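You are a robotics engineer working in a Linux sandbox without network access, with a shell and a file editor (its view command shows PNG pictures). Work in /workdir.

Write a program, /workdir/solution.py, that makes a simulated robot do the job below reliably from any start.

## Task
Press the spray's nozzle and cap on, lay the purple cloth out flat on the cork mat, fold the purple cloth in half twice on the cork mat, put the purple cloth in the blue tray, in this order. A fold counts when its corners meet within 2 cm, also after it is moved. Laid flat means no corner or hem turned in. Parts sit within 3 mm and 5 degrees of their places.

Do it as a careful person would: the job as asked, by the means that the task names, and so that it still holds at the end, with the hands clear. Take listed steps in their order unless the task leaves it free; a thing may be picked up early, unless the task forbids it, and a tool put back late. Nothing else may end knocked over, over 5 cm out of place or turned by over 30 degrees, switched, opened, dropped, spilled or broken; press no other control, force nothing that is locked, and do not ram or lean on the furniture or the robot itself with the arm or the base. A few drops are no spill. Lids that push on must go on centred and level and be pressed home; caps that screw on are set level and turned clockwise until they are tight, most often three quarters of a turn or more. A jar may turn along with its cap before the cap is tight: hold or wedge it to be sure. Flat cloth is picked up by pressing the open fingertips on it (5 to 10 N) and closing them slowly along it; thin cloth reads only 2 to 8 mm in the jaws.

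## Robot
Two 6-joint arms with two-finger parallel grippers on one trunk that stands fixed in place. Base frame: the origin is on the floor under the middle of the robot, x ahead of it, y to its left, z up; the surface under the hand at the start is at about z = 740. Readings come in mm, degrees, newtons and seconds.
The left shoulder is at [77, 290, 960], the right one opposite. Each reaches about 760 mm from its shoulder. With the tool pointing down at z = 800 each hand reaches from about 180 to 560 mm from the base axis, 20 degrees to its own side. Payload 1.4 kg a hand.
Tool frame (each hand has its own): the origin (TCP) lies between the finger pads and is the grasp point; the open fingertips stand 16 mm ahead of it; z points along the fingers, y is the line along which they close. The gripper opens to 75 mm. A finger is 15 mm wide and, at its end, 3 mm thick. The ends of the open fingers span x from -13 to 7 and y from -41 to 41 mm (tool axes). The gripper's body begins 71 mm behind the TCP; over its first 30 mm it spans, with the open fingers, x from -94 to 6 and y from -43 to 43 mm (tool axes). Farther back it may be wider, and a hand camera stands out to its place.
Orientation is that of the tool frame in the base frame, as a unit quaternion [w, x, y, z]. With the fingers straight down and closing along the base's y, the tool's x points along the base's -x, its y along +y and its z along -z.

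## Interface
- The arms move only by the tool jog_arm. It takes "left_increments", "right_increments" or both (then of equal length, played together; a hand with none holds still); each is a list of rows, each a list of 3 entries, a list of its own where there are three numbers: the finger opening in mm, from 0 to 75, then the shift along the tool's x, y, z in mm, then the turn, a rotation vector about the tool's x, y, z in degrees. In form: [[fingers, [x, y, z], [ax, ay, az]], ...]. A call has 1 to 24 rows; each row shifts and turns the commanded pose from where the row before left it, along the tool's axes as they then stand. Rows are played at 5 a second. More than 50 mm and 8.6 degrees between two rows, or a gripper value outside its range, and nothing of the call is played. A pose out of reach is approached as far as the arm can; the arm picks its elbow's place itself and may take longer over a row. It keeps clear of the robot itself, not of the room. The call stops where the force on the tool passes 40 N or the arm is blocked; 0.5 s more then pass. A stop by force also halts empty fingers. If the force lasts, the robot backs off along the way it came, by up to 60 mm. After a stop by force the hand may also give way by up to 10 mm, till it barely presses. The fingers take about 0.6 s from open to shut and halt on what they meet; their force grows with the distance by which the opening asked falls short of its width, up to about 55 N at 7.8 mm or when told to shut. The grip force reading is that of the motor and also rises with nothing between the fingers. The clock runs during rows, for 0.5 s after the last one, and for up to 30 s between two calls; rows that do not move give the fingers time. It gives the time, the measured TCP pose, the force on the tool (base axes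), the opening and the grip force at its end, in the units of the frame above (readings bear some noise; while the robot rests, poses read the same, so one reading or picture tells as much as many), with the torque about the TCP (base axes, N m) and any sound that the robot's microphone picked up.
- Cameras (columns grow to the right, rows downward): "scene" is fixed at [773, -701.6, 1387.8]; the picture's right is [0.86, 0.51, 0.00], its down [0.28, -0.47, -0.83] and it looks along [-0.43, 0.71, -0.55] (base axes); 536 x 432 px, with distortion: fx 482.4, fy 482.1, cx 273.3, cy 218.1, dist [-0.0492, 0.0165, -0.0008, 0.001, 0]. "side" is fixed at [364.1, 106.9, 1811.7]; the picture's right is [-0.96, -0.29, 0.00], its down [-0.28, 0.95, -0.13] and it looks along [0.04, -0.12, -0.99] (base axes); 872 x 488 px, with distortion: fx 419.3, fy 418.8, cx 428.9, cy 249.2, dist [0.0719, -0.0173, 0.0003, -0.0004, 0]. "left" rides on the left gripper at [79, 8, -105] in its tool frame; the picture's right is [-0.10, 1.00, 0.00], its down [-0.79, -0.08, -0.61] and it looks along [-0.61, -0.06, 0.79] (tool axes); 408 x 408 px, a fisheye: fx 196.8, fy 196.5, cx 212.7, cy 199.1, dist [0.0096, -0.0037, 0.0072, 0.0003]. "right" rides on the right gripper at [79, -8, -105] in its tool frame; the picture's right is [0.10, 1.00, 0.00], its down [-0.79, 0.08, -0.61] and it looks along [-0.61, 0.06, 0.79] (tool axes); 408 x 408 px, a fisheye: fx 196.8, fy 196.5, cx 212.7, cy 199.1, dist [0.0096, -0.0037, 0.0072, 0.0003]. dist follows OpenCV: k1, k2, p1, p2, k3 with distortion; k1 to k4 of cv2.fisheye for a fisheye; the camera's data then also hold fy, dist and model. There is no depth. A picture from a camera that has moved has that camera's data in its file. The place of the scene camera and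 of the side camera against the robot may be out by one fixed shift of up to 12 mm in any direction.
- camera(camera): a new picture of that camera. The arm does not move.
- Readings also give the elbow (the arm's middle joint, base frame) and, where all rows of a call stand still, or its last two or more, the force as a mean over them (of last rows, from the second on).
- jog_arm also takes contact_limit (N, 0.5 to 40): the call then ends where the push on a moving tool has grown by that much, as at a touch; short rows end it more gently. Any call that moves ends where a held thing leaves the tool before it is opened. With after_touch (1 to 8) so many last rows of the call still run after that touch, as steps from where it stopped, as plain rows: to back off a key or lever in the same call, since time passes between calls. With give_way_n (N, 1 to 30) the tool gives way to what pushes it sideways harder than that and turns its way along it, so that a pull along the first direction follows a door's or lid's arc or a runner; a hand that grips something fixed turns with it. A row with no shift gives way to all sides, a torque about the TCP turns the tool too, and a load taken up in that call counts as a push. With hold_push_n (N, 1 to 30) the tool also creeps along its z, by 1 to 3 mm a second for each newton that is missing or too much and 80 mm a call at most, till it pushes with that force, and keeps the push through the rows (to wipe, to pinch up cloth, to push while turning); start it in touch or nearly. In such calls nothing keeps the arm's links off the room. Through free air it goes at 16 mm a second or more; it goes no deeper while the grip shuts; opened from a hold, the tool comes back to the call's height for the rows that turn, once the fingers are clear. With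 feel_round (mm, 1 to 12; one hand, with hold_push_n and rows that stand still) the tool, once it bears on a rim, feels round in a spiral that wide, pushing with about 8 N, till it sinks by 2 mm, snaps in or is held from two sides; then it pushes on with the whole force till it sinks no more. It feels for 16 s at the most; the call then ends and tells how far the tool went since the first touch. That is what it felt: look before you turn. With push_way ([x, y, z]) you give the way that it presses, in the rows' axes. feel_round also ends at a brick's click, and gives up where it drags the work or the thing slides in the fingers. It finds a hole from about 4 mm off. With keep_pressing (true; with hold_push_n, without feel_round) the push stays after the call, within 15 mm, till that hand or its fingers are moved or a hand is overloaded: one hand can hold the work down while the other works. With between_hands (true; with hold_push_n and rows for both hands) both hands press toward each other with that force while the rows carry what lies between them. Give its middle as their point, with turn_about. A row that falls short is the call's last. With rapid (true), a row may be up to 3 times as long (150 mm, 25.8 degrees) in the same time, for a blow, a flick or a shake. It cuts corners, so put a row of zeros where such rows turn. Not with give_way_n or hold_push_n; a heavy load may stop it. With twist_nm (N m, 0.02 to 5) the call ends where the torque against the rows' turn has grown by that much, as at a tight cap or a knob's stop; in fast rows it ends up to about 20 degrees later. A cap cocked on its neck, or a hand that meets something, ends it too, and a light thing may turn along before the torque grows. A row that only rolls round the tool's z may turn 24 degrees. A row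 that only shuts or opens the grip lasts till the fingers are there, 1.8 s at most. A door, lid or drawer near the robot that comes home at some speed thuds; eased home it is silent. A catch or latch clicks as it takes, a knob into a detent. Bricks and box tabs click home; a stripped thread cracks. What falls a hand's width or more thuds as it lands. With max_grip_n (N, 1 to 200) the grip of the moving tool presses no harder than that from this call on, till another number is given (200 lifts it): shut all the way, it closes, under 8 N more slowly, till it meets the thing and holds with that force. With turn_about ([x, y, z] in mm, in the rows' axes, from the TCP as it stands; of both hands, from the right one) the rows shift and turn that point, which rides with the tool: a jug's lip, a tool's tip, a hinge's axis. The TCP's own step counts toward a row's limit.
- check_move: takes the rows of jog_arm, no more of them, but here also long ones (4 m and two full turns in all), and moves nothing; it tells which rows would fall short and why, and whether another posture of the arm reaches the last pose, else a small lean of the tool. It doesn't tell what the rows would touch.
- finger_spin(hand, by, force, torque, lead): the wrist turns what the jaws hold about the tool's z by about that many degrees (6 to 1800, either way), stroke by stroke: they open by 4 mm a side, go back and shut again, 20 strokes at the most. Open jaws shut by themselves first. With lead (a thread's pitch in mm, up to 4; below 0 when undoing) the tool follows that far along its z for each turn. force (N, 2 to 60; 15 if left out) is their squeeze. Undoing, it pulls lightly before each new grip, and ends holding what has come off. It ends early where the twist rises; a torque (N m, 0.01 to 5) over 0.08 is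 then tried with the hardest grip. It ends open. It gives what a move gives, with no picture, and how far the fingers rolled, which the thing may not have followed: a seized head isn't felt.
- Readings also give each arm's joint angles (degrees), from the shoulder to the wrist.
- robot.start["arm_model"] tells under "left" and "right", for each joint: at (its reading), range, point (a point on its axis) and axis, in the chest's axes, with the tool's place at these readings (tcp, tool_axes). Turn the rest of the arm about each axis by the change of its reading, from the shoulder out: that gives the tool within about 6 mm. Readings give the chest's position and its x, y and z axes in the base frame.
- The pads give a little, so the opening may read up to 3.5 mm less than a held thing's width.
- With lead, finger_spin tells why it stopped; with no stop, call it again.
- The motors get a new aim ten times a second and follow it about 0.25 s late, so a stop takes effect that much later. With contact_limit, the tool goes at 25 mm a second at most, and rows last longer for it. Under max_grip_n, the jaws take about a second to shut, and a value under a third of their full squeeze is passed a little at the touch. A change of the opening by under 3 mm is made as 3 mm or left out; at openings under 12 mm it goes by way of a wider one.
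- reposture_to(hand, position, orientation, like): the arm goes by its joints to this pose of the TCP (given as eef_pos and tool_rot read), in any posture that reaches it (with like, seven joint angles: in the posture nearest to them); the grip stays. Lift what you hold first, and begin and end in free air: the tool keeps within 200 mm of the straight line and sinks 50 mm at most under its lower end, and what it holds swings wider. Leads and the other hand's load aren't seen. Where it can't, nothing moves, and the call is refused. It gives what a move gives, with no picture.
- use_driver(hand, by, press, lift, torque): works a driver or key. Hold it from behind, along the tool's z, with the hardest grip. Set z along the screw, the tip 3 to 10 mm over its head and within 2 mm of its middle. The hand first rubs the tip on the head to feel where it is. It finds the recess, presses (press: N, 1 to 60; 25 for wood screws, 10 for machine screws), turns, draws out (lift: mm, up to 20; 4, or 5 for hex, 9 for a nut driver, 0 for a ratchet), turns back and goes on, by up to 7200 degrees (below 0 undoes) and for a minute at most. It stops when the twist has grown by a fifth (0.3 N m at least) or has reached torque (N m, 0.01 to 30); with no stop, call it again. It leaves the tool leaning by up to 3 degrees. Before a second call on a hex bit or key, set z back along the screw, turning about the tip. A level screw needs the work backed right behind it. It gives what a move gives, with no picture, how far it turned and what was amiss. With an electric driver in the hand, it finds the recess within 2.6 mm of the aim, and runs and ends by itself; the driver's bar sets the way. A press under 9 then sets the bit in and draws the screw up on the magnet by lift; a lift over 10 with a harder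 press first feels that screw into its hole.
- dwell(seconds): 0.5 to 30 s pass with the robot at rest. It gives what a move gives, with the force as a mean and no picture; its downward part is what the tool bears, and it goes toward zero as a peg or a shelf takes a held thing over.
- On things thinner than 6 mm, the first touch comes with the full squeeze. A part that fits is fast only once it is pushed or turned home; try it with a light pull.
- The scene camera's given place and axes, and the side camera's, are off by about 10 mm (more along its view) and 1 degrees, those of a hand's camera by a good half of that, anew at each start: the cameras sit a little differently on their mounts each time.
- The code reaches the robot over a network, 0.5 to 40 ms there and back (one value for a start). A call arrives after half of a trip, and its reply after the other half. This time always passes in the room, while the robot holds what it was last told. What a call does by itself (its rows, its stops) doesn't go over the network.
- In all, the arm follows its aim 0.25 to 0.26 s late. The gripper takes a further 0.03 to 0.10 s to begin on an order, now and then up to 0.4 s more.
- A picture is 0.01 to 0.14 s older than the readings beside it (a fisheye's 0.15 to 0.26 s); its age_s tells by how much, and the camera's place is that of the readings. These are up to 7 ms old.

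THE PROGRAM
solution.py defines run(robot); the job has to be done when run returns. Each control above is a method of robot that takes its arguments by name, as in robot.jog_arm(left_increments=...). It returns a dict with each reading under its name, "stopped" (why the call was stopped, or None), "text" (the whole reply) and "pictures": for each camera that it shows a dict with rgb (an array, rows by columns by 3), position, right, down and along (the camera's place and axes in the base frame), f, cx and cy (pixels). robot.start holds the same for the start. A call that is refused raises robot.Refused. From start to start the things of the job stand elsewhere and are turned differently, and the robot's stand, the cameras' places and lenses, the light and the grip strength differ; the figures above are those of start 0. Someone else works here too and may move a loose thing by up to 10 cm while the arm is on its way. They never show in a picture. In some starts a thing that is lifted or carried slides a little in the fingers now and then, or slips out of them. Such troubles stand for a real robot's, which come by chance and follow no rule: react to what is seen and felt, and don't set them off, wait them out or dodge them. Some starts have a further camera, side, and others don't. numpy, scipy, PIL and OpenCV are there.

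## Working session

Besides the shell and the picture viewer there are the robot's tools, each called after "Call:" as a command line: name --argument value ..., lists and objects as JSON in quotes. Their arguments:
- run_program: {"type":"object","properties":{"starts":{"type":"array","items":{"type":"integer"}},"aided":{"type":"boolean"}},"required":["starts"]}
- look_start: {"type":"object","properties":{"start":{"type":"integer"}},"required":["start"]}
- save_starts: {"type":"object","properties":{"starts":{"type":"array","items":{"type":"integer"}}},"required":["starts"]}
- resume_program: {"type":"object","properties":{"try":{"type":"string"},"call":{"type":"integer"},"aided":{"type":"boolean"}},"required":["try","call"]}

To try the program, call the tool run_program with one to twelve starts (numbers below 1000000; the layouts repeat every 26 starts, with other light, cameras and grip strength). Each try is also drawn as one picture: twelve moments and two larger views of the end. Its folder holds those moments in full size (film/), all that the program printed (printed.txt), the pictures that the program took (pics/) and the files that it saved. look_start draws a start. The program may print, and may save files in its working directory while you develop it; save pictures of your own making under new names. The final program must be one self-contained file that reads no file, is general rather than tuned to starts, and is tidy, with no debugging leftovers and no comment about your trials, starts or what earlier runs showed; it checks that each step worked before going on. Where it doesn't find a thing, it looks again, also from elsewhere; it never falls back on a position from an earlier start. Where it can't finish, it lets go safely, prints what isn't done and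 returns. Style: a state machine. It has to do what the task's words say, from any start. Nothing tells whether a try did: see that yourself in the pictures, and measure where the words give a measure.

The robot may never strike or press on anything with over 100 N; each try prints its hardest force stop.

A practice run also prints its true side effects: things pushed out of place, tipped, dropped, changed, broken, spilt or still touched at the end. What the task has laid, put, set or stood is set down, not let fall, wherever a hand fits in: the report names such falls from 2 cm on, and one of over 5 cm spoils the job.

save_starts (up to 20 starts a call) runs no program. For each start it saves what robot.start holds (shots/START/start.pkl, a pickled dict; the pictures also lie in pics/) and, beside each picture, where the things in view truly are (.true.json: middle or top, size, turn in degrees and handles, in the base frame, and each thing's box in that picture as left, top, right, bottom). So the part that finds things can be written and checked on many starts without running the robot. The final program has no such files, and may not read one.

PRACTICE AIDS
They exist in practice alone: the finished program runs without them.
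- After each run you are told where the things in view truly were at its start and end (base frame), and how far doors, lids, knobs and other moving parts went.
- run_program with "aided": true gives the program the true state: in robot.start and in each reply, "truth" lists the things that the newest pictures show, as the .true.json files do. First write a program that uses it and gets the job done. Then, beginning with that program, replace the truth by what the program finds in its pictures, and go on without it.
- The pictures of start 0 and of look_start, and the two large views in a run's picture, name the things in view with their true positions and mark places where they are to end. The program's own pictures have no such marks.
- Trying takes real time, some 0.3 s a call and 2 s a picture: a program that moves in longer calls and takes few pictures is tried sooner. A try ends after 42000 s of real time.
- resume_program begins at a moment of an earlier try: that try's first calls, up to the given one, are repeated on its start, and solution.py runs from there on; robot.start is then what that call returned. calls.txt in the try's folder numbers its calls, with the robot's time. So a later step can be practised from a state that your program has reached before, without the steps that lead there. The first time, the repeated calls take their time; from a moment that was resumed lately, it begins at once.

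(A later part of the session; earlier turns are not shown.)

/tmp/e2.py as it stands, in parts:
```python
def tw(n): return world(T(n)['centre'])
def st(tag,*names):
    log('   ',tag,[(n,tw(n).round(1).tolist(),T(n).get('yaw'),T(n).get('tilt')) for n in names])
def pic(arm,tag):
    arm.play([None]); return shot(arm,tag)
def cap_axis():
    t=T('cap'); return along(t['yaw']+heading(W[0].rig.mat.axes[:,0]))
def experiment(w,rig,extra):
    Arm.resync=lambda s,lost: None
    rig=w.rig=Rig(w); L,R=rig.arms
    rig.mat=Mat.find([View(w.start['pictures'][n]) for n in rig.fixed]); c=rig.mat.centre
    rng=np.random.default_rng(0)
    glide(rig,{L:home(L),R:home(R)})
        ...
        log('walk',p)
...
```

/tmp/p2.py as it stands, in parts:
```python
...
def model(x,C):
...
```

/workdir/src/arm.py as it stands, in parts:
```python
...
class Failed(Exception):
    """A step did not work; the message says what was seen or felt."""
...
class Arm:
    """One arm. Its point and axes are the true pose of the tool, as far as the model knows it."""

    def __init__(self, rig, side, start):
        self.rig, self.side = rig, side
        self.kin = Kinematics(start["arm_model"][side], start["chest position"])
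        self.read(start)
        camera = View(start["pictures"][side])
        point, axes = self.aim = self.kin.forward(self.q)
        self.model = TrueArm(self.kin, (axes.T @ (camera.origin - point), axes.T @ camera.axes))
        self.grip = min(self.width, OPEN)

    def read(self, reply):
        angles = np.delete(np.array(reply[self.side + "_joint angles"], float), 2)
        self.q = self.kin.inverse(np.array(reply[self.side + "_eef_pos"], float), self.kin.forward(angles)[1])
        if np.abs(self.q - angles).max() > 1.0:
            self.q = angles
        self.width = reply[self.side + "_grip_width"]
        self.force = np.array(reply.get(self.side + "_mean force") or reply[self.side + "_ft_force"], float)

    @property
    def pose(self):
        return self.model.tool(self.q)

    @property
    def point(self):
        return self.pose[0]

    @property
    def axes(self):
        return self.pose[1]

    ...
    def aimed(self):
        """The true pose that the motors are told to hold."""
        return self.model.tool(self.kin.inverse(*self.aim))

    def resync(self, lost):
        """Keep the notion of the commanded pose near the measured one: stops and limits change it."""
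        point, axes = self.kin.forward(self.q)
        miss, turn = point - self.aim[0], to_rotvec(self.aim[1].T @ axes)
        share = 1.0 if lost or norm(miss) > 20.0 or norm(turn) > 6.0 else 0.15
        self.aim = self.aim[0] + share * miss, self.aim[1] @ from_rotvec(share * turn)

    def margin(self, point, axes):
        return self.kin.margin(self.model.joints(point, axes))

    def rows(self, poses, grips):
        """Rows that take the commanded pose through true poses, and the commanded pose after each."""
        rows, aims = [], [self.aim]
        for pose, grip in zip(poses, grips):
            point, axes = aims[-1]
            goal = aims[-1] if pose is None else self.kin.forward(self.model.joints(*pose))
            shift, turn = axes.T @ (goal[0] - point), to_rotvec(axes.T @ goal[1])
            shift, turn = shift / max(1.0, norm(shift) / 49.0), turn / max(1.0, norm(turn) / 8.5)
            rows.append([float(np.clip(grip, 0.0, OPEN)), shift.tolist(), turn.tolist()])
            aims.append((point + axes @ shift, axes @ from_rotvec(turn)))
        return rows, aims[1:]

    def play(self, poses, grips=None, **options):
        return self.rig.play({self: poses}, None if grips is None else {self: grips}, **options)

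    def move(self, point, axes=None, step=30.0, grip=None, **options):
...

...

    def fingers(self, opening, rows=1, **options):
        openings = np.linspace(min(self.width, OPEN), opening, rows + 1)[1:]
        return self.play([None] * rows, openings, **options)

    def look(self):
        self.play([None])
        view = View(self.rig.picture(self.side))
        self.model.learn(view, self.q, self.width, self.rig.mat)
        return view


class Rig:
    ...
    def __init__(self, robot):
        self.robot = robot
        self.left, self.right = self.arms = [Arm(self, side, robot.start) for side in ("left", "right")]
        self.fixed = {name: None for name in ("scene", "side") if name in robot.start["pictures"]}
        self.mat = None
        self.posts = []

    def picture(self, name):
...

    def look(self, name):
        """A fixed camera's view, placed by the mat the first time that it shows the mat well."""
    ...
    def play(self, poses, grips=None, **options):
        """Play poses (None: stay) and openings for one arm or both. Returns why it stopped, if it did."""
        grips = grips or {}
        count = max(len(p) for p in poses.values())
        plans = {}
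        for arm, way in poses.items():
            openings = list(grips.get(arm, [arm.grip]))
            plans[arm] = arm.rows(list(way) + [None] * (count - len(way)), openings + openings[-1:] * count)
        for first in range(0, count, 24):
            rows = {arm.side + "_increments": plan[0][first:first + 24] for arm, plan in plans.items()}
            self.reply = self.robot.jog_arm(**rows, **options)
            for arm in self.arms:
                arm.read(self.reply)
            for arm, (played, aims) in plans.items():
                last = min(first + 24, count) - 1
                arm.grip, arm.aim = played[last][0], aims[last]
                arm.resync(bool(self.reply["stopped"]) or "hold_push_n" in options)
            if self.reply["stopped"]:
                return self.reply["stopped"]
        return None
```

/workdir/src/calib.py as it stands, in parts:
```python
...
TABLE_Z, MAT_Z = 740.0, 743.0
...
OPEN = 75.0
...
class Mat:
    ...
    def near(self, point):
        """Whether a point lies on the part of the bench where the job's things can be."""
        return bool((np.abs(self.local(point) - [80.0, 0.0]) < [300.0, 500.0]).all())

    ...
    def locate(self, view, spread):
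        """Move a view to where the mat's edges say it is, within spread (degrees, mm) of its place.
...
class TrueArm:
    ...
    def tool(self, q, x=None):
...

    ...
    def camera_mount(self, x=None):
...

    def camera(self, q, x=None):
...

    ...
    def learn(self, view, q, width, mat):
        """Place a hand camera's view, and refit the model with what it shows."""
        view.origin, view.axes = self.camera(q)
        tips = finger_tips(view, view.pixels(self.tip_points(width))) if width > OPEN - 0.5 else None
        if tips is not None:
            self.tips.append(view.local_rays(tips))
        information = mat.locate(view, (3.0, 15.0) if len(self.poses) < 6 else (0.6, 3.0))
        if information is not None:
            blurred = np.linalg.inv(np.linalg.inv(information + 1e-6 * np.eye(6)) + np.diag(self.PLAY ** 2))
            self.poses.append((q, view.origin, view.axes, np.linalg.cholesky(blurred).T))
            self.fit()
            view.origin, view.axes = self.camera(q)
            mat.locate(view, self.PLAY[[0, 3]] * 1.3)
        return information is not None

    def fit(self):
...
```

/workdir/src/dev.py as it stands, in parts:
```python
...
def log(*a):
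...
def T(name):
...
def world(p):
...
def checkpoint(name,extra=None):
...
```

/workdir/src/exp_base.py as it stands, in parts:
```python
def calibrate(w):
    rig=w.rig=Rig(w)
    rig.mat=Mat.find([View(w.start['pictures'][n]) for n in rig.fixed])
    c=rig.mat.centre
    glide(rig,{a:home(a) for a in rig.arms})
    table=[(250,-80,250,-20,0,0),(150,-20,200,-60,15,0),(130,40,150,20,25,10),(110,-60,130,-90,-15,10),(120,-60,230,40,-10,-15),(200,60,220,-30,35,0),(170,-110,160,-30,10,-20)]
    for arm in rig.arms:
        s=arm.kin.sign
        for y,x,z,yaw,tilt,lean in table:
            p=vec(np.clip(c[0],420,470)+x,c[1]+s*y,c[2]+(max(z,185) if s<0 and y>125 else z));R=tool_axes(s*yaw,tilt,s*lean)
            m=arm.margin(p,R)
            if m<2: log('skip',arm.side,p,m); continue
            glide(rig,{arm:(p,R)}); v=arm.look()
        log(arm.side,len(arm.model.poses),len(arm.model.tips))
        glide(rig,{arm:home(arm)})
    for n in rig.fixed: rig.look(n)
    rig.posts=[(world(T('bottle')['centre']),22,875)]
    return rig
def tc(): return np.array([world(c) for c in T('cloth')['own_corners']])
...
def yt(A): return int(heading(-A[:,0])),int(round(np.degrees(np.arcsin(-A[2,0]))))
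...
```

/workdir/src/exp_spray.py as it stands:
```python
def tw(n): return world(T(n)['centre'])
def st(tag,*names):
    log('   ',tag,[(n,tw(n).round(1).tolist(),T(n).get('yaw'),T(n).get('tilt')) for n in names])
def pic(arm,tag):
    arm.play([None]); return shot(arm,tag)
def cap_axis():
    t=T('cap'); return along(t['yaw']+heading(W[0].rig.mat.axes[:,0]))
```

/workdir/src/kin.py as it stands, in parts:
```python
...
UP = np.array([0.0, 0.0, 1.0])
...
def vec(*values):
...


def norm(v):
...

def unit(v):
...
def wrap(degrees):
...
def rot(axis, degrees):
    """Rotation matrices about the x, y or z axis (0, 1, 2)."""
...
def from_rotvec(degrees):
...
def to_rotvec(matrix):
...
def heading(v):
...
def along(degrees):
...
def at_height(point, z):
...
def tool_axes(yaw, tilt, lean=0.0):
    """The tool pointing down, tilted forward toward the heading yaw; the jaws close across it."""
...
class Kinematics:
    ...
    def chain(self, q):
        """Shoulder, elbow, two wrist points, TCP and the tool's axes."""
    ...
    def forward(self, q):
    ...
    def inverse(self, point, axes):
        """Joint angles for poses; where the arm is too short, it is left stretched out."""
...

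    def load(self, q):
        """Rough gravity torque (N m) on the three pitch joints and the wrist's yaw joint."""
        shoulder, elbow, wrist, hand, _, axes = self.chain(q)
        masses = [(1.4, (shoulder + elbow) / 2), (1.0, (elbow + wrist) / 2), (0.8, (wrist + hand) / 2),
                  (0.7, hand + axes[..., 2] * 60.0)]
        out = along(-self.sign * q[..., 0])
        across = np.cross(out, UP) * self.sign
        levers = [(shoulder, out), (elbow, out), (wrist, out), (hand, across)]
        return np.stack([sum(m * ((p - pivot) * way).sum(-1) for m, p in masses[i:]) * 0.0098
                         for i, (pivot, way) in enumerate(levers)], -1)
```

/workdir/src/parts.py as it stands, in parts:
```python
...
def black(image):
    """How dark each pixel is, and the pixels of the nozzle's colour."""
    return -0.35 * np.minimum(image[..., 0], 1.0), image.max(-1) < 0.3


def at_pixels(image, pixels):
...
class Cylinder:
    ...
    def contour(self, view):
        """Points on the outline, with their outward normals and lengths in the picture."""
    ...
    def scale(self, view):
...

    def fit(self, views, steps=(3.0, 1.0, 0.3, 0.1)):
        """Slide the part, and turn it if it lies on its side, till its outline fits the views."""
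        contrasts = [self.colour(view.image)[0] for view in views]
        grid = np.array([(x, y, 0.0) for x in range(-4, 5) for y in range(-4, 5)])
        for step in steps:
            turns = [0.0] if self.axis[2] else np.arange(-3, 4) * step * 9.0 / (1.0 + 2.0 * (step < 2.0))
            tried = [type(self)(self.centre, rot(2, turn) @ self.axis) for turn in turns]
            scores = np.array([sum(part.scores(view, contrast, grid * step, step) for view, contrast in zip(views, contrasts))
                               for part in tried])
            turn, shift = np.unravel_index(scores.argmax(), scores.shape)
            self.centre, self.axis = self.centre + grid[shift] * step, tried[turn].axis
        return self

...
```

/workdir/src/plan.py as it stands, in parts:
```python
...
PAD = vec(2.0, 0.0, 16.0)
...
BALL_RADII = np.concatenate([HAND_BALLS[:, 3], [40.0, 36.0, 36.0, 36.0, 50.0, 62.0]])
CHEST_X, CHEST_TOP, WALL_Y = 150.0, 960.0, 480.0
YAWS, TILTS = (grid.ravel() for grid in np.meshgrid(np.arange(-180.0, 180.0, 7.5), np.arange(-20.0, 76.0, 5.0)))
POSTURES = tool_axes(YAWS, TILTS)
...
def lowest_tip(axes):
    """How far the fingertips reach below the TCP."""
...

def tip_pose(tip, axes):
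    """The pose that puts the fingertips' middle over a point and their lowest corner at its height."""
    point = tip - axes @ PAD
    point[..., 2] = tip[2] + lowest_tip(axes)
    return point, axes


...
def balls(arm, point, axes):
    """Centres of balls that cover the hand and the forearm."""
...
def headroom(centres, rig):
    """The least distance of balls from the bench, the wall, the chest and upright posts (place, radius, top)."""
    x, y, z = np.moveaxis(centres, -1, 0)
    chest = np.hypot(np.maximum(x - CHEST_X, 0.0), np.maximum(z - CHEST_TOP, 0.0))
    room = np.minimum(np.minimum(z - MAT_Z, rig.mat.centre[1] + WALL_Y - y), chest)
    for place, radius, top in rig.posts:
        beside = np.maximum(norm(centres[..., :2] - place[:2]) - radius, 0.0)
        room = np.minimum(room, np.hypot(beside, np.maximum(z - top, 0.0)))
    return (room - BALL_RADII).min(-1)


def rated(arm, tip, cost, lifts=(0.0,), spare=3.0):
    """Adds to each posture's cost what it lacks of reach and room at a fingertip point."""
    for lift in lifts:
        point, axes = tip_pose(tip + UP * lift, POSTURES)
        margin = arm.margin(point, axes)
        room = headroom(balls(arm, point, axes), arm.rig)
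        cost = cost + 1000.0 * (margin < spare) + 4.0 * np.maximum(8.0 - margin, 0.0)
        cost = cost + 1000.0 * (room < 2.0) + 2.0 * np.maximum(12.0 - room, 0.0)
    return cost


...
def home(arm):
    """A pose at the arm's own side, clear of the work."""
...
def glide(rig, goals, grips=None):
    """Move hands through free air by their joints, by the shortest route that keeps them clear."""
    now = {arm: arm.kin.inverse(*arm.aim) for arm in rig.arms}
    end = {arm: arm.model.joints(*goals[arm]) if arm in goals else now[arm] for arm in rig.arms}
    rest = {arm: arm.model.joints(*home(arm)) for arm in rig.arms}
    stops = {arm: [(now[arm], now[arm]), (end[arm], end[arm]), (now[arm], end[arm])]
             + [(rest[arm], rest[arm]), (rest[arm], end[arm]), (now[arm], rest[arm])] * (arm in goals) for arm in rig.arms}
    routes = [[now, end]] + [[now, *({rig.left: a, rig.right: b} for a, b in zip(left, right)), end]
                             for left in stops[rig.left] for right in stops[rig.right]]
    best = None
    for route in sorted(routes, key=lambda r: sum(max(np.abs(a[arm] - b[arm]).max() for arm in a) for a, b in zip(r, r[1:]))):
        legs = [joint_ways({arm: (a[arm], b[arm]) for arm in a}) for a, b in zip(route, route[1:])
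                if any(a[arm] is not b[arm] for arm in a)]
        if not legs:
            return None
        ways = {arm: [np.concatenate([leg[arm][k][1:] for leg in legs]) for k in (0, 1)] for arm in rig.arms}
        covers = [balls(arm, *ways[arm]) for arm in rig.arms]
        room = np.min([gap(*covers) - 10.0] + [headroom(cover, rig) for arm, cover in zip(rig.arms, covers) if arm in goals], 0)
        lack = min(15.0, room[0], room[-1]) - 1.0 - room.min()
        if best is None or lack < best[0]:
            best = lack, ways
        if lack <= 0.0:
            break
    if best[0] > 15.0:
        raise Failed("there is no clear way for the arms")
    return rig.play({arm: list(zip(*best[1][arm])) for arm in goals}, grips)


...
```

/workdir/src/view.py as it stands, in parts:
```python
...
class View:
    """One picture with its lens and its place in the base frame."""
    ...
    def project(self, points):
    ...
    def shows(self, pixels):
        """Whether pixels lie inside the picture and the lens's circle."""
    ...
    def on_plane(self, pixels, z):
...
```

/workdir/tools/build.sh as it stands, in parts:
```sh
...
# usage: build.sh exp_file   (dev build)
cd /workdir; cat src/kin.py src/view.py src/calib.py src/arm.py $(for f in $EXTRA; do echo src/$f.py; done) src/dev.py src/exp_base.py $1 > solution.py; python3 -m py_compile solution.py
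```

```bash
cd /workdir && python3 - <<'E'
def sub(f,a,b):
    s=open(f).read(); assert a in s,(f,a); open(f,'w').write(s.replace(a,b))
sub('src/kin.py','''    def load(self, q):''','''    def deflection(self, q, softness):
        """The tool's shift and turn for each newton that pushes its fingertips up."""
        points, axes = self.forward(np.vstack([q, q + 0.01 * np.eye(6)]))
        twists = np.hstack([points[1:] - points[0], to_rotvec(axes[1:] @ axes[0].T)]) / 0.01
        tips = points[:, 2] + 14.0 * axes[:, 2, 2]
        return (softness * np.degrees(tips[1:] - tips[0]) / 10.0) @ twists

    def load(self, q):''')
sub('src/calib.py','''        information = mat.locate(view, (3.0, 15.0) if len(self.poses) < 6 else (0.6, 3.0))
        if information is not None:
            blurred = np.linalg.inv(np.linalg.inv(information + 1e-6 * np.eye(6)) + np.diag(self.PLAY ** 2))
            self.poses.append((q, view.origin, view.axes, np.linalg.cholesky(blurred).T))
            self.fit()
            view.origin, view.axes = self.camera(q)
            mat.locate(view, self.PLAY[[0, 3]] * 1.3)
        return information is not None
''','''        information = mat.locate(view, (3.0, 15.0) if len(self.poses) < 6 else (0.6, 3.0))
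        if information is not None:
            blurred = np.linalg.inv(np.linalg.inv(information + 1e-6 * np.eye(6)) + np.diag(self.PLAY ** 2))
            self.poses.append((q, view.origin, view.axes, np.linalg.cholesky(blurred).T))
            self.fit()
''')
sub('src/calib.py','"""Place a hand camera\'s view, and refit the model with what it shows."""','"""Refit the model with what a view of the hand\'s camera shows."""')
sub('src/arm.py','''        self.grip = min(self.width, OPEN)

    def read''','''        self.grip = min(self.width, OPEN)
        self.trim = np.zeros(3)

    def read''')
sub('src/arm.py','''    @property
    def pose(self):
        return self.model.tool(self.q)
''','''    def tool(self, q):
        point, axes = self.model.tool(q)
        return point + self.trim, axes

    def joints(self, point, axes):
        return self.model.joints(point - self.trim, axes)

    @property
    def pose(self):
        return self.tool(self.q)
''')
sub('src/arm.py','return self.model.tool(self.kin.inverse(*self.aim))','return self.tool(self.kin.inverse(*self.aim))')
sub('src/arm.py','self.kin.margin(self.model.joints(point, axes))','self.kin.margin(self.joints(point, axes))')
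sub('src/arm.py','self.kin.forward(self.model.joints(*pose))','self.kin.forward(self.joints(*pose))')
sub('src/arm.py','''    def look(self):
        self.play([None])
        view = View(self.rig.picture(self.side))
        self.model.learn(view, self.q, self.width, self.rig.mat)
        return view
''','''    def look(self, learn=False):
        """The hand camera's view, placed by the mat, which also trims the notion of where the tool is."""
        self.play([None])
        view = View(self.rig.picture(self.side))
        if learn:
            self.model.learn(view, self.q, self.width, self.rig.mat)
        view.origin, view.axes = self.model.camera(self.q)
        if self.rig.mat.locate(view, (0.25, 1.5)) is None:
            view.origin = view.origin + self.trim
        else:
            origin, turn = self.model.camera_mount()
            self.trim = view.origin - view.axes @ turn.T @ origin - self.model.tool(self.q)[0]
        return view
''')
sub('src/arm.py','''    """One arm. Its point and axes are the true pose of the tool, as far as the model knows it."""
''','''    """One arm. Its point and axes are the true pose of the tool, as far as the model knows it."""

    LINK_GIVE = vec(0.04, 0.04, 0.05, 0.5, 0.7, 0.7)
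    MOTOR_GIVE = vec(0.15, 0.125, 0.125, 1.8, 2.2, 2.5)
''')
sub('src/arm.py','''    def fingers(self''','''    def sink(self, goal, axes, most=3.0, step=2.5):
        """Go straight down to a point in short steps, or till the push passes most (N) or something snaps.

        Under a push the soft joints would swing the tool aside, so the command leads against that.
        Returns the push, the tool's height and whether a snap was heard."""
        free, push, point = [], 0.0, self.point
        for _ in range(60):
            give = self.kin.deflection(self.q, self.LINK_GIVE + self.MOTOR_GIVE) * -4.5
            if push < 3.0:
                give = vec(0.0, 0.0, -np.clip(point[2] - goal[2], 0.5, step), 0.0, 0.0, 0.0)
            flex = self.kin.deflection(self.q, self.LINK_GIVE) * push
            lean = to_rotvec(axes @ self.axes.T) - flex[3:]
            aimed = self.aimed
            self.play([(aimed[0] + give[:3] + 0.6 * at_height(goal - point, 0.0), from_rotvec(give[3:] + 0.3 * lean) @ aimed[1])],
                      exact=True)
            if push < 1.5:
                free.append(self.force[2])
            push = max(self.force[2] - np.median(free[-6:-1] or free), 0.0) if push < 1.5 else max(self.force[2] - np.median(free[:-1][-5:] or free), 0.0)
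            point = self.point + self.kin.deflection(self.q, self.LINK_GIVE)[:3] * push
            snapped = "snap" in self.rig.reply["text"]
            log('      sink', round(push, 1), point - goal, self.force, snapped)
            if snapped or push > most or self.rig.reply["stopped"] or point[2] < goal[2] + 0.4:
                break
            if push > 3.0 and norm((point - goal)[:2]) > 7.0:
                break
        return push, point[2], snapped

    def fingers(self''')
sub('src/arm.py','''    def resync(self, lost):''','''    def resync(self, lost, exact=False):''')
sub('src/arm.py','''        share = 1.0 if lost or norm(miss) > 20.0 or norm(turn) > 6.0 else 0.15
''','''        share = 1.0 if lost else 0.0 if exact else 1.0 if norm(miss) > 20.0 or norm(turn) > 6.0 else 0.15
''')
sub('src/arm.py','def play(self, poses, grips=None, **options):\n        """Play','def play(self, poses, grips=None, exact=False, **options):\n        """Play')
sub('src/arm.py','''"hold_push_n" in options)''','''"hold_push_n" in options, exact)''')
sub('src/arm.py',"        self.posts = []","        self.posts = {}")
# plan
sub('src/plan.py','''CHEST_X, CHEST_TOP, WALL_Y = 150.0, 960.0, 480.0
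''','''CHEST_X, CHEST_TOP = 150.0, 960.0
# Room round the mat that is not the job's (low and high corner): wall, tray, parts board, repair stand, leaflet.
KEEP_OUT = np.array([[[-900, 480, 0], [900, 900, 2000]], [[85, 220, 0], [305, 440, 770]], [[-85, -500, 0], [135, -328, 757]],
                     [[-85, -900, 0], [135, -500, 782]], [[162, -900, 0], [360, -353, 1005]]], float)
''')
sub('src/plan.py','''    """The least distance of balls from the bench, the wall, the chest and upright posts (place, radius, top)."""''','''    """The least distance of balls from the bench, the chest, the room kept out of and upright posts."""''')
sub('src/plan.py','''    room = np.minimum(np.minimum(z - MAT_Z, rig.mat.centre[1] + WALL_Y - y), chest)
    for place, radius, top in rig.posts:''','''    room = np.minimum(z - TABLE_Z, chest)
    local = np.concatenate([rig.mat.local(centres), z[..., None]], -1)
    for low, high in KEEP_OUT:
        room = np.minimum(room, norm(np.maximum(np.maximum(low - local, local - high), 0.0)))
    for place, radius, top in rig.posts.values():''')
sub('src/plan.py','''def tip_pose(tip, axes):
    """The pose that puts the fingertips' middle over a point and their lowest corner at its height."""
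    point = tip - axes @ PAD
    point[..., 2] = tip[2] + lowest_tip(axes)''','''def tip_pose(tip, axes, pad=PAD):
    """The pose that puts a spot of the pads over a point and the fingertips' lowest corner at its height."""
    point = tip - axes @ pad
    point[..., 2] = tip[2] + lowest_tip(axes)''')
sub('src/plan.py','''def rated(arm, tip, cost, lifts=(0.0,), spare=3.0):
    """Adds to each posture's cost what it lacks of reach and room at a fingertip point."""
    for lift in lifts:
        point, axes = tip_pose(tip + UP * lift, POSTURES)
        margin = arm.margin(point, axes)
        room = headroom(balls(arm, point, axes), arm.rig)
        cost = cost + 1000.0 * (margin < spare) + 4.0 * np.maximum(8.0 - margin, 0.0)
        cost = cost + 1000.0 * (room < 2.0) + 2.0 * np.maximum(12.0 - room, 0.0)
    return cost
''','''def strain(arm, point, axes, lifts=(0.0,), spare=3.0):
    """A cost for what poses lack of reach and room, also when lifted; 1000 or more if they cannot be taken."""
    cost = 0.0
    for lift in lifts:
        margin = arm.margin(point + UP * lift, axes)
        room = headroom(balls(arm, point + UP * lift, axes), arm.rig)
        cost = cost + 1000.0 * (margin < spare) + 4.0 * np.maximum(8.0 - margin, 0.0)
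        cost = cost + 1000.0 * (room < 2.0) + 2.0 * np.maximum(12.0 - room, 0.0)
    return cost


def rated(arm, tip, cost, lifts=(0.0,)):
    return cost + strain(arm, *tip_pose(tip, POSTURES), lifts)
''')
sub('src/plan.py','''    now = {arm: arm.kin.inverse(*arm.aim) for arm in rig.arms}
''','''    for arm in goals:
        arm.trim = np.zeros(3)
    now = {arm: arm.kin.inverse(*arm.aim) for arm in rig.arms}
''')
sub('src/exp_base.py',"glide(rig,{arm:(p,R)}); v=arm.look()","glide(rig,{arm:(p,R)}); v=arm.look(True)")
sub('src/exp_base.py',"    rig.posts=[(world(T('bottle')['centre']),22,875)]\n","")
sub('src/arm.py','''            if push < 1.5:
                free.append(self.force[2])
            push = max(self.force[2] - np.median(free[-6:-1] or free), 0.0) if push < 1.5 else max(self.force[2] - np.median(free[:-1][-5:] or free), 0.0)
''','''            push = max(self.force[2] - np.median(free[-5:] or self.force[2]), 0.0)
            if push < 1.5:
                free.append(self.force[2])
''')
E
python3 - <<'E'
s=open('/workdir/src/parts.py').read()
i=s.index('    def fit(self, views')
s=s[:i]+'''    def fit(self, views, steps=(1.0, 0.3, 0.1), ways=np.eye(3)[:2]):
        """Slide the part along some ways, and turn it if it lies on its side, till its outline fits the views."""
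        contrasts = [self.colour(view.image)[0] for view in views]
        grid = (np.indices([9] * len(ways)).reshape(len(ways), -1).T - 4) @ np.array(ways)
        grid = grid[np.argsort(norm(grid))]
        for step in steps:
            turns = [0.0] if self.upright else vec(0, -1, 1, -2, 2, -3, 3) * (25.0 if step > 3.0 else 3.0 * step)
            tried = [type(self)(self.centre, rot(2, turn) @ self.axis) for turn in turns]
            scores = np.array([sum(part.scores(view, contrast, grid * step, step) for view, contrast in zip(views, contrasts))
                               for part in tried])
            turn, shift = np.unravel_index(scores.argmax(), scores.shape)
            self.centre, self.axis, self.score = self.centre + grid[shift] * step, tried[turn].axis, scores.max()
        return self

    def agreement(self, view):
        """The share of the outline that has the part's colour inside it and an edge on it."""
        points, normals, lengths = self.contour(view)
        contrast, mask = self.colour(view.image)
        pixels, gap = view.project(points), 1.0 + 0.8 * self.scale(view)
        inside, outside = pixels - gap * normals, pixels + gap * normals
        good = (at_pixels(contrast, inside) - at_pixels(contrast, outside) > 0.06) & (at_pixels(mask, inside - 0.5 * normals) > 0.5)
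        return float((good & view.shows(pixels))[0] @ lengths / lengths.sum())

    @property
    def upright(self):
        return abs(self.axis[2]) > 0.7

    @property
    def height(self):
        """The middle's height over what the part rests on."""
        return self.length / 2 if self.upright else self.radius

    @property
    def post(self):
        return self.centre, self.radius if self.upright else np.hypot(self.radius, self.length / 2), self.centre[2] + self.height

    @classmethod
    def rested(cls, views, mat, place, steps):
        """The part near a place on the bench, standing or lying, whichever fits the views better."""
        parts = [cls(place, axis) for axis in cls.attitudes]
        for part in parts:
            for some in (steps[:2], steps[2:]):
                part.centre[2] = mat.ground(part.centre) + part.height
                part.fit(views, some)
        log('      rested', cls.__name__, [(p.centre.round(1).tolist(), round(p.score, 1)) for p in parts])
        return max(parts, key=lambda part: part.score * (cls.favour if part.upright else 1.0))

    @classmethod
    def find(cls, views, mat, others=()):
        """The best fit among the patches of the part's colour and size on the bench, or None."""
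        found, tried = [], []
        for view in views:
            _, _, stats, middles = cv2.connectedComponentsWithStats(cls.colour(view.image)[1].astype(np.uint8))
            for area, middle in zip(stats[1:, 4], middles[1:]):
                seed = cls(view.on_plane(middle, TABLE_Z + cls(np.zeros(3)).height))
                size = area / seed.scale(view) ** 2 / (2.0 * cls.radius * cls.length)
                if (0.1 < size < 2.5 and area > 12 and mat.near(seed.centre)
                        and all(norm(seed.centre - place) > cls.radius for place in tried)):
                    tried.append(seed.centre)
                    found.append(cls.rested(views, mat, seed.centre, (cls.radius / 3.2, 2.0, 1.0, 0.5)))
        found = [part for part in found if all(norm((part.centre - other.centre)[:2]) > 0.9 * (cls.radius + other.radius) for other in others)]
        support = [np.sort([part.agreement(view) for view in views])[-2:].mean() for part in found]
        log('   find', cls.__name__, [(p.centre.round(1).tolist(), round(float(s), 2)) for p, s in zip(found, support)])
        return found[int(np.argmax(support))] if found and max(support) > cls.enough else None


class Bottle(Cylinder):
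    """The bottle, known by its label."""

    name, radius, length, height, enough = "bottle", 21.2, 60.5, 43.5, 0.3
    colour, attitudes, favour, solid = staticmethod(teal), [UP], 1.0, False
    NECK, STEM = 106.0, 113.0

    @property
    def foot(self):
        return self.centre - UP * self.height


class Nozzle(Cylinder):
    """The nozzle; its axis points out of its hole. It meets the bottle at entry and is home at seat."""

    name, radius, length, enough = "nozzle", 7.0, 16.0, 0.6
    colour, attitudes, favour = staticmethod(black), [-UP, along(0.0)], 1.08
    entry, seat, hold = 113.0, 106.0, 5.0

    def orient(self, views):
        return self.upright


class Cap(Cylinder):
    """The cap; once it is oriented, its axis points out of its open end."""

    name, radius, length, enough = "cap", 13.0, 36.0, 0.75
    colour, attitudes, favour = staticmethod(teal), [-UP, along(0.0)], 1.0
    entry, seat, hold = 122.0, 93.0, 18.0

    def orient(self, views):
        """Tell the open end by the shade inside it. Returns whether a view showed an end well enough."""
        votes = []
        spread = np.array([(a, b) for a in (-6.0, -2.0, 2.0, 6.0) for b in (-6.0, -2.0, 2.0, 6.0)])
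        for view in views:
            eye = unit(view.origin - self.centre)
            facing, near = eye @ self.axis, unit(eye - (eye @ self.axis) * self.axis)
            across = np.cross(self.axis, near)
            face = self.centre + np.sign(facing) * self.axis * 18.0 + spread @ [near, across]
            side = self.centre + near * 12.0 + spread @ [2.0 * self.axis, across]
            shade, light = (np.percentile(at_pixels(view.image[..., 1], view.project(points)), share)
                            for points, share in ((face, 25), (side, 50)))
            if abs(facing) * self.scale(view) > 0.3 and self.agreement(view) > 0.7:
                votes.append(np.sign(facing) * np.clip(0.5 - shade / light, -0.2, 0.2))
                log('      end', round(facing, 2), round(self.scale(view), 2), round(shade / light, 2))
        self.axis = self.axis * (-1.0 if sum(votes) < 0.0 else 1.0)
        return abs(sum(votes)) > 0.12
'''
s=s.replace("image.max(-1) < 0.3\n","(image.max(-1) < 0.3) & (np.ptp(image, axis=-1) < 0.09)\n")
open('/workdir/src/parts.py','w').write(s)
s=open('/workdir/src/calib.py').read()
s=s.replace('''where the job's things can be."""
        return bool((np.abs(self.local(point) - [80.0, 0.0]) < [300.0, 500.0]).all())''','''where the spray's parts can be."""
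        return bool((np.abs(self.local(point) - [80.0, -150.0]) < [310.0, 350.0]).all())''')
open('/workdir/src/calib.py','w').write(s)
E
cat > src/spray.py <<'E'


# ---------------------------------------------------------------- handling the spray's parts

HOLD = vec(2.0, 0.0, 9.0)
FINE_YAWS, FINE_TILTS = (grid.ravel() for grid in np.meshgrid(np.arange(-180.0, 180.0, 5.0), np.arange(-50.0, 58.0, 2.5)))
FINE = tool_axes(FINE_YAWS, FINE_TILTS)


def outward(arm, point):
    return heading(point - arm.kin.base)


def peek(arm, point, yaw, learn=False):
    """A close view of a point, as near as may be along a heading, past the bottle."""
    origin = arm.model.camera_mount()[0]
    options = []
    for distance in (170.0, 220.0, 280.0, 350.0):
        points = point - POSTURES @ (origin + distance * vec(-0.36, 0.0, 0.93))
        cost = np.abs(wrap(YAWS - yaw)) + np.abs(TILTS - 25.0) + 0.25 * distance + strain(arm, points, POSTURES, (0.0, -25.0))
        sight = point + (points + POSTURES @ origin - point) * np.linspace(0.1, 0.9, 9)[:, None, None]
        for place, radius, top in arm.rig.posts.values():
            if norm((place - point)[:2]) > radius:
                cost += 150.0 * ((norm((sight - place)[..., :2]) < radius + 16.0) & (sight[..., 2] < top + 10.0)).any(0)
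        cost += 1000.0 * (points[:, 2] - lowest_tip(POSTURES) < 800.0)
        cost += 1000.0 * clash(arm.rig, points - UP * 50.0, 35.0)
        options.append((cost.min(), points[cost.argmin()], POSTURES[cost.argmin()]))
    cost, *pose = min(options, key=lambda option: option[0])
    if cost > 1000.0:
        raise Failed("the hand cannot get a close view")
    glide(arm.rig, {arm: pose})
    return arm.look(learn)


def clash(rig, points, clear, skip=None):
    """Whether points come near a post."""
    hit = np.zeros(points.shape[:-1], bool)
    for name, (place, radius, top) in rig.posts.items():
        if name != skip:
            hit |= (norm((points - place)[..., :2]) < radius + clear) & (points[..., 2] < top + 3.0)
    return hit


def grasp_poses(arm, part, axes):
    """Poses that straddle a part, and what each costs."""
    ground = part.centre[2] - part.height
    tip = at_height(part.centre, ground + (part.hold if part.upright else 4.0))
    points = tip_pose(tip, axes, HOLD)[0]
    posts, arm.rig.posts = arm.rig.posts, {name: post for name, post in arm.rig.posts.items() if name != part.name}
    cost = strain(arm, points, axes, (0.0, 30.0, 60.0), -2.0)
    for side in (-1.0, 1.0):
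        for spot in (vec(3.0, side * (part.radius + 10.0), 14.0), vec(-3.0, side * (part.radius + 14.0), -5.0)):
            cost += 300.0 * clash(arm.rig, points + axes @ spot, 8.0)
    arm.rig.posts = posts
    return points, cost


def grasp(arm, part, axes):
    """Close the fingers on a part. Returns its middle and axis in the tool's frame."""
    rig, opening = arm.rig, 2.0 * part.radius + 16.0
    if not part.upright:
        opening += (part.length - part.radius) * abs(part.axis @ axes[:, 1])
    goal = grasp_poses(arm, part, axes[None])[0][0]
    glide(rig, {arm: (goal + UP * 60.0, axes)}, {arm: [min(opening + 14.0, OPEN)]})
    del rig.posts[part.name]
    for height, steps in ((40.0, (2.0, 0.7, 0.2)), (part.height + 10.0, (0.7, 0.2)), (0.0, (0.4, 0.1))):
        if height:
            arm.move(goal + UP * (height + 6.0), axes, step=12.0, grip=opening if height < 40.0 else None)
        push = arm.sink(goal + UP * height, axes, 4.0, 3.0)[0]
        view = arm.look()
        part.fit([view], steps)
        log('   grasp', height, part.centre, round(part.agreement(view), 2), 'trim', arm.trim, push)
        if push > 4.0 or part.agreement(view) < (0.55 if height else 0.35):
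            raise Failed(f"the {part.name} is not where it was seen")
        goal = grasp_poses(arm, part, axes[None])[0][0]
    arm.fingers(0.0, 4, max_grip_n=30.0)
    view = arm.look()
    part.centre = part.centre + ((arm.point - part.centre) @ arm.axes[:, 1]) * arm.axes[:, 1]
    log('   closed', arm.width, part.centre)
    part.fit([view], (0.4, 0.1), [unit(np.cross(arm.axes[:, 1], UP))])
    log('   closed', part.centre, part.axis, round(part.agreement(view), 2), arm.axes.T @ (part.centre - arm.point))
    if arm.width < 2.0 * part.radius - 5.0:
        raise Failed(f"the fingers missed the {part.name}")
    return type(part)(arm.axes.T @ (part.centre - arm.point), arm.axes.T @ part.axis)


def in_hand(arm, held):
    return type(held)(arm.point + arm.axes @ held.centre, arm.axes @ held.axis)


def slide(arm, held, view):
    """How far a held part has slid down in the fingers."""
    if arm.width < 2.0 * held.radius - 5.0:
        raise Failed(f"the {held.name} slipped out of the fingers")
    part = in_hand(arm, held)
    before = part.centre[2]
    return before - part.fit([view], (1.0, 0.3, 0.1), [UP]).centre[2]


def set_down(arm, held, spot, axes):
    """Put a held part on a spot of the bench and draw the hand up."""
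    goal = spot + UP * type(held)(spot, axes @ held.axis).height - axes @ held.centre
    glide(arm.rig, {arm: (goal + UP * 50.0, axes)})
    arm.move(goal + UP * 16.0, axes, step=12.0)
    arm.sink(goal - UP * 6.0, axes, 3.0, 2.0)
    let_go(arm, 2.0 * held.radius + 18.0)


def let_go(arm, opening):
    arm.play([arm.pose] * 3, np.linspace(arm.width, min(opening, OPEN), 4)[1:])
    arm.shift(UP * 50.0, step=12.0)


def turn_over(arm, part, spot):
    """Take a part to a spot and stand it on its open end, or else lay it so that it can be stood up next."""
    points, costs = grasp_poses(arm, part, FINE)
    askew = np.degrees(np.arcsin(np.abs(FINE[:, :, 1] @ part.axis).clip(0.0, 1.0)))
    costs = costs + np.minimum(askew, 110.0 - askew) * 4.0
    point = spot + UP * (part.length / 2 + 8.0)
    places = strain(arm, np.tile(point, (len(FINE), 1)), FINE, (0.0, 50.0))
    picks, puts = np.argsort(costs)[:300], np.flatnonzero(places < 1000.0)
    after = np.einsum("pij,gj->gpi", FINE[puts], part.axis @ FINE[picks])
    standing = np.degrees(np.arccos(np.clip(-after[..., 2], -1.0, 1.0))) * 15.0 + 2000.0 * (askew[picks, None] > 8.0)
    lying = 400.0 + np.abs(after[..., 2]) * 2000.0 + np.abs(wrap(heading(after) - outward(arm, spot)))
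    total = costs[picks, None] + places[puts] + np.minimum(standing, lying)
    pick, put = np.unravel_index(total.argmin(), total.shape)
    log('   turn', part.name, yt(FINE[picks[pick]]), yt(FINE[puts[put]]), total.min(), costs[picks[pick]], after[pick, put])
    if costs[picks[pick]] > 1000.0:
        raise Failed(f"the {part.name} is out of reach")
    held = grasp(arm, part, FINE[picks[pick]])
    arm.shift(UP * 60.0, step=15.0)
    over_bottle(arm, spot)
    set_down(arm, held, spot, FINE[puts[put]])
    return type(part)(spot + UP * 15.0, after[pick, put])


def over_bottle(arm, goal):
    """Lift the hand over the bottle's height if the bottle is near its way."""
    way = arm.point + np.linspace(0.0, 1.0, 20)[:, None] * at_height(goal - arm.point, 0.0)
    if clash(arm.rig, way - UP * 50.0, 70.0).any():
        arm.move(at_height(arm.aimed[0], 925.0), step=20.0)


def wrist_levers(arm, points, axes):
    """How far a downward push at the tool lies from the wrist's soft joints."""
    _, _, wrist, hand = arm.kin.chain(arm.kin.inverse(points, axes))[:4]
    out = along(outward(arm, hand))
    return np.hypot(((points - wrist) * out).sum(-1), ((points - hand) * np.cross(UP, out)).sum(-1))


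def pressing_costs(arm, bottle, height, axes):
    """Costs of postures for pushing down on the bottle with the fingertips at a height over its foot."""
    points = tip_pose(bottle.foot + UP * height, axes, HOLD)[0]
    posts, arm.rig.posts = arm.rig.posts, {**arm.rig.posts, "bottle": (bottle.centre, 22.0, bottle.foot[2] + 90.0)}
    cost = strain(arm, points, axes, (0.0, 45.0)) + 0.5 * wrist_levers(arm, points, axes)
    arm.rig.posts = posts
    return cost + 1000.0 * (axes[:, 2, 0] > 0.0)


def sight_bottle(arm, bottle, learn=False):
    """Place the bottle anew from two close views."""
    views = [peek(arm, bottle.foot + UP * 70.0, outward(arm, bottle.centre) + turn, learn) for turn in (55.0, -55.0)]
    bottle.fit(views, (2.5, 1.0, 0.3, 0.1))
    log('   bottle', bottle.centre, [round(bottle.agreement(view), 2) for view in views])
    if max(bottle.agreement(view) for view in views) < 0.2:
        raise Failed("the bottle is not where it was seen")
    arm.rig.posts["bottle"] = bottle.centre, 22.0, bottle.foot[2] + 132.0
    return views


def push_on(arm, held, bottle, axes):
    """Centre the held part over the bottle and push it home. Returns whether it went on."""
    def over(height):
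        return bottle.foot + UP * (height + held.length / 2) - axes @ held.centre

    glide(arm.rig, {arm: (over(held.entry + 45.0), axes)})
    for nudge in (0.0, 1.5, -1.5, 3.0, -3.0):
        arm.move(over(held.entry + 24.0), axes, step=10.0)
        for height in (16.0, 6.0):
            arm.sink(over(held.entry + height), axes, 4.0, 3.0)
            view = arm.look()
            seen = Bottle(bottle.centre).fit([view], (0.6, 0.2, 0.1))
            slid = slide(arm, held, view)
            log('   over', height, seen.centre - bottle.centre, round(seen.agreement(view), 2), 'slid', slid, 'trim', arm.trim)
            st('over', held.name, 'bottle')
            if seen.agreement(view) > 0.25:
                bottle.centre = seen.centre
        aside = unit(np.cross(axes[:, 1], UP)) * nudge
        push, height, snapped = arm.sink(over(held.seat - 6.0) + aside, axes, 31.0, 2.0)
        depth = height - over(held.seat)[2]
        log('   pushed', push, depth, snapped)
        st('pushed', held.name, 'bottle')
        if snapped or depth < 4.5:
            return True
        arm.play([arm.pose])
    return False
E
cat > /tmp/e.py <<'E'
def survey_parts(rig):
    R=rig.right; c=rig.mat.centre
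    views=[rig.look(n) for n in rig.fixed if rig.fixed[n] is not None and n=='scene']
    for dx,dy,yaw,tilt in ((-150,-230,-15,0),(-40,-330,35,20),(0,-150,-45,20)):
        p=vec(max(min(c[0],500)+dx,290),c[1]+dy,985); A=tool_axes(yaw,tilt)
        if strain(R,p,A)>=1000: log('skip survey',p,R.margin(p,A)); continue
        glide(rig,{R:(p,A)},{R:[75]}); views.append(R.look(True)); views[-1].tag='survey'
    return views
def inspect(arm,part):
    views=[]
    y=outward(arm,part.centre)
    for turn in (-35,35,90,-90):
        views.append(peek(arm,part.centre,y+turn,True)); views[-1].tag='inspect'
        if len(views)<2: continue
        new=type(part).rested(views,arm.rig.mat,part.centre,(3.5,1.5,.5,.2))
        log('   inspect',new.centre,new.axis,[round(new.agreement(v),2) for v in views])
        if new.orient(views): arm.rig.posts[new.name]=new.post; return new
    raise Failed('inspect')
def mount(arm,part,bottle):
    while True:
        part=inspect(arm,part); st('seen',part.name)
        if part.upright and part.axis[2]<0: break
        c=arm.rig.mat.centre
        part=turn_over(arm,part,vec(np.clip(390,c[0]-130,c[0]+130),c[1]-110,MAT_Z))
    picks=grasp_poses(arm,part,FINE)[1]+0.1*np.abs(wrap(FINE_YAWS-outward(arm,part.centre)))
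    puts=pressing_costs(arm,bottle,part.seat+part.hold,FINE)
    picks,puts=picks.reshape(-1,72),puts.reshape(-1,72); row=(picks.min(1)+puts.min(1)).argmin()
    A,B=FINE[row*72+picks[row].argmin()],FINE[row*72+puts[row].argmin()]
    log('mount',part.name,yt(A),yt(B),picks[row].min(),puts[row].min())
    sight_bottle(arm,bottle,True)
    held=grasp(arm,part,A); arm.shift(UP*60,step=15); over_bottle(arm,bottle.centre)
    up=unit(-held.axis); B=from_rotvec(np.degrees(np.cross(B@up,UP)))@B
    ok=push_on(arm,held,bottle,B)
    let_go(arm,2*part.radius+20); st('released',part.name,'bottle')
    views=sight_bottle(arm,bottle)
    on=type(part)(bottle.foot+UP*(part.seat+part.length/2),-UP); z=on.centre[2]; on.fit(views,(1.5,.5,.1),[UP])
    log('RESULT',part.name,ok,on.centre[2]-z,[round(on.agreement(v),2) for v in views]); st('end',part.name,'bottle')
def experiment(w,rig,extra):
    rig=calibrate(w); L,R=rig.arms
    views=survey_parts(rig); st('start','bottle','nozzle','cap')
    cap=Cap.find(views,rig.mat); bottle=Bottle.find(views,rig.mat,[cap]); nozzle=Nozzle.find(views,rig.mat,[cap,bottle])
    rig.posts={'bottle':(bottle.centre,22.,872.),'cap':cap.post,'nozzle':nozzle.post}
    checkpoint('found',(cap,bottle,nozzle))
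    mount(R,nozzle,bottle)
    checkpoint('nozzle',(cap,bottle,nozzle))
    mount(R,cap,bottle)
    checkpoint('cap',(cap,bottle,nozzle))
E
cat src/exp_spray.py /tmp/e.py > /tmp/e2.py; EXTRA="plan clothsee parts spray" tools/build.sh /tmp/e2.py; cp /tmp/e.py src/exp_mount.py
```

```text
(no output)
```

Call:
run_program --starts '[0,2,19]' --aided true

```text
start 0: the program ran to its end; ended at 86 s after 77 calls; force stops 0; side effects: none; picture: runs/018_start0/film.png
truly, at the start (base frame, mm): screen spray bottle middle [486.0, -245.0, 797.0], turned -74.0 degrees; black spray nozzle middle [389.0, -268.0, 748.0], turned 77.0 degrees; teal spray cap middle [341.0, -250.0, 753.0], turned 71.0 degrees; purple cloth middle [371.0, 322.0, 759.0], its own corners [[451.0, 321.0, 743.0], [423.0, 248.0, 741.0], [302.0, 335.0, 741.0], [381.0, 419.0, 741.0]], 24% lying open; cork mat top [438.0, -20.0, 743.0], turned -90.0 degrees; blue tray top [633.0, 310.0, 744.0], turned -90.0 degrees; new display middle [391.0, -406.0, 755.0], turned -90.0 degrees; cracked display middle [458.0, -557.0, 775.0], turned -90.0 degrees; blue keypad cover middle [458.0, -583.0, 777.0], turned -90.0 degrees; small parts board middle [463.0, -406.0, 746.0], turned -90.0 degrees; red scrap tray middle [463.0, -751.0, 752.0], turned -90.0 degrees
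truly, at the end (base frame, mm): screen spray bottle middle [486.0, -245.0, 797.0], turned -74.0 degrees; black spray nozzle middle [330.0, -316.0, 748.0], turned 77.0 degrees; teal spray cap middle [341.0, -250.0, 753.0], turned 71.0 degrees; purple cloth middle [371.0, 322.0, 759.0], its own corners [[451.0, 321.0, 743.0], [423.0, 248.0, 741.0], [302.0, 335.0, 741.0], [381.0, 419.0, 741.0]], 24% lying open; cork mat top [438.0, -20.0, 743.0], turned -90.0 degrees; blue tray top [633.0, 310.0, 744.0], turned -90.0 degrees; new display middle [391.0, -406.0, 755.0], turned -90.0 degrees; small parts board middle [463.0, -406.0, 746.0], turned -90.0 degrees; steel display retainer middle [458.0, -557.0, 775.0], turned -90.0 degrees; cracked display middle [458.0, -557.0, 775.0], turned -90.0 degrees; blue keypad cover middle [458.0, -583.0, 777.0], turned -90.0 degrees; keypad cellphone leaflet middle [697.0, -583.0, 873.0], turned -90.0 degrees; blue tray middle [633.0, 310.0, 755.0], turned -90.0 degrees
Traceback (most recent call last):
  File "solution.py", line 1306, in run
    try: experiment(W[0],rig,extra)
         ~~~~~~~~~~^^^^^^^^^^^^^^^^
  File "solution.py", line 1522, in experiment
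    mount(R,nozzle,bottle)
    ~~~~~^^^^^^^^^^^^^^^^^
  File "solution.py", line 1509, in mount
    held=grasp(arm,part,A); arm.shift(UP*60,step=15); over_bottle(arm,bottle.centre)
  File "solution.py", line 1094, in grasp
    raise Failed(f"the {part.name} is not where it was seen")
<run_path>.Failed: the nozzle is not where it was seen

start 2: the program ran to its end; ended at 156 s after 150 calls; force stops 0; side effects: none; picture: runs/018_start2/film.png
truly, at the start (base frame, mm): screen spray bottle middle [296.0, -282.0, 797.0], turned -51.0 degrees; black spray nozzle middle [410.0, -270.0, 748.0], turned 41.0 degrees; teal spray cap middle [606.0, -227.0, 753.0], turned -101.0 degrees; purple cloth middle [356.0, 263.0, 757.0], its own corners [[438.0, 274.0, 742.0], [401.0, 203.0, 741.0], [280.0, 263.0, 741.0], [301.0, 387.0, 741.0]], 32% lying open; cork mat top [388.0, -20.0, 743.0], turned -90.0 degrees; blue tray top [583.0, 310.0, 744.0], turned -90.0 degrees; new display middle [341.0, -406.0, 755.0], turned -90.0 degrees; cracked display middle [408.0, -557.0, 775.0], turned -90.0 degrees; blue keypad cover middle [408.0, -583.0, 777.0], turned -90.0 degrees; small parts board middle [413.0, -406.0, 746.0], turned -90.0 degrees; blue tray middle [583.0, 310.0, 755.0], turned -90.0 degrees; red scrap tray middle [413.0, -751.0, 752.0], turned -90.0 degrees; keypad cellphone leaflet middle [647.0, -583.0, 873.0], turned -90.0 degrees
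truly, at the end (base frame, mm): screen spray bottle middle [294.0, -280.0, 797.0], turned -52.0 degrees; black spray nozzle middle [294.0, -279.0, 854.0], turned 160.0 degrees; teal spray cap middle [606.0, -227.0, 753.0], turned -101.0 degrees; purple cloth middle [356.0, 263.0, 757.0], its own corners [[438.0, 274.0, 742.0], [401.0, 203.0, 741.0], [280.0, 263.0, 741.0], [301.0, 387.0, 741.0]], 32% lying open; cork mat top [388.0, -20.0, 743.0], turned -90.0 degrees; blue tray top [583.0, 310.0, 744.0], turned -90.0 degrees; small parts board middle [413.0, -406.0, 746.0], turned -90.0 degrees; new display middle [341.0, -406.0, 755.0], turned -90.0 degrees; keypad cellphone leaflet middle [647.0, -583.0, 873.0], turned -90.0 degrees; blue keypad cover middle [408.0, -583.0, 777.0], turned -90.0 degrees; blue tray middle [583.0, 310.0, 755.0], turned -90.0 degrees
st recent call last):
  File "solution.py", line 1306, in run
    try: experiment(W[0],rig,extra)
         ~~~~~~~~~~^^^^^^^^^^^^^^^^
  File "solution.py", line 1524, in experiment
    mount(R,cap,bottle)
    ~~~~~^^^^^^^^^^^^^^
  File "solution.py", line 1502, in mount
    part=turn_over(arm,part,vec(np.clip(390,c[0]-130,c[0]+130),c[1]-110,MAT_Z))
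  File "solution.py", line 1150, in turn_over
    held = grasp(arm, part, FINE[picks[pick]])
  File "solution.py", line 1094, in grasp
    raise Failed(f"the {part.name} is not where it was seen")
<run_path>.Failed: the cap is not where it was seen

start 19: the program ran to its end; ended at 152 s after 157 calls; force stops 0; side effects: none; picture: runs/018_start19/film.png
truly, at the start (base frame, mm): screen spray bottle middle [672.0, -320.0, 797.0], turned -100.0 degrees; black spray nozzle middle [499.0, -357.0, 748.0], turned 77.0 degrees; teal spray cap middle [400.0, -345.0, 753.0], turned -159.0 degrees; purple cloth middle [443.0, 279.0, 760.0], its own corners [[512.0, 337.0, 746.0], [509.0, 250.0, 741.0], [369.0, 229.0, 741.0], [363.0, 367.0, 741.0]], 28% lying open; cork mat top [488.0, -70.0, 743.0], turned -90.0 degrees; blue tray top [683.0, 260.0, 744.0], turned -90.0 degrees; new display middle [441.0, -456.0, 755.0], turned -90.0 degrees; cracked display middle [508.0, -607.0, 775.0], turned -90.0 degrees; small parts board middle [513.0, -456.0, 746.0], turned -90.0 degrees; blue keypad cover middle [508.0, -633.0, 777.0], turned -90.0 degrees
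truly, at the end (base frame, mm): screen spray bottle middle [671.0, -321.0, 797.0], turned -99.0 degrees; black spray nozzle middle [671.0, -321.0, 854.0], turned 75.0 degrees; teal spray cap middle [378.0, -400.0, 753.0], turned -62.0 degrees; purple cloth middle [443.0, 279.0, 760.0], its own corners [[512.0, 337.0, 746.0], [509.0, 250.0, 741.0], [369.0, 229.0, 741.0], [363.0, 367.0, 741.0]], 28% lying open; cork mat top [488.0, -70.0, 743.0], turned -90.0 degrees; blue tray top [683.0, 260.0, 744.0], turned -90.0 degrees; new display middle [441.0, -456.0, 755.0], turned -90.0 degrees; small parts board middle [513.0, -456.0, 746.0], turned -90.0 degrees; cracked display middle [508.0, -607.0, 775.0], turned -90.0 degrees; blue keypad cover middle [508.0, -633.0, 777.0], turned -90.0 degrees
Traceback (most recent call last):
  File "solution.py", line 1306, in run
    try: experiment(W[0],rig,extra)
         ~~~~~~~~~~^^^^^^^^^^^^^^^^
  File "solution.py", line 1524, in experiment
    mount(R,cap,bottle)
    ~~~~~^^^^^^^^^^^^^^
  File "solution.py", line 1499, in mount
    part=inspect(arm,part); st('seen',part.name)
  File "solution.py", line 1496, in inspect
    raise Failed('inspect')
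<run_path>.Failed: inspect
```

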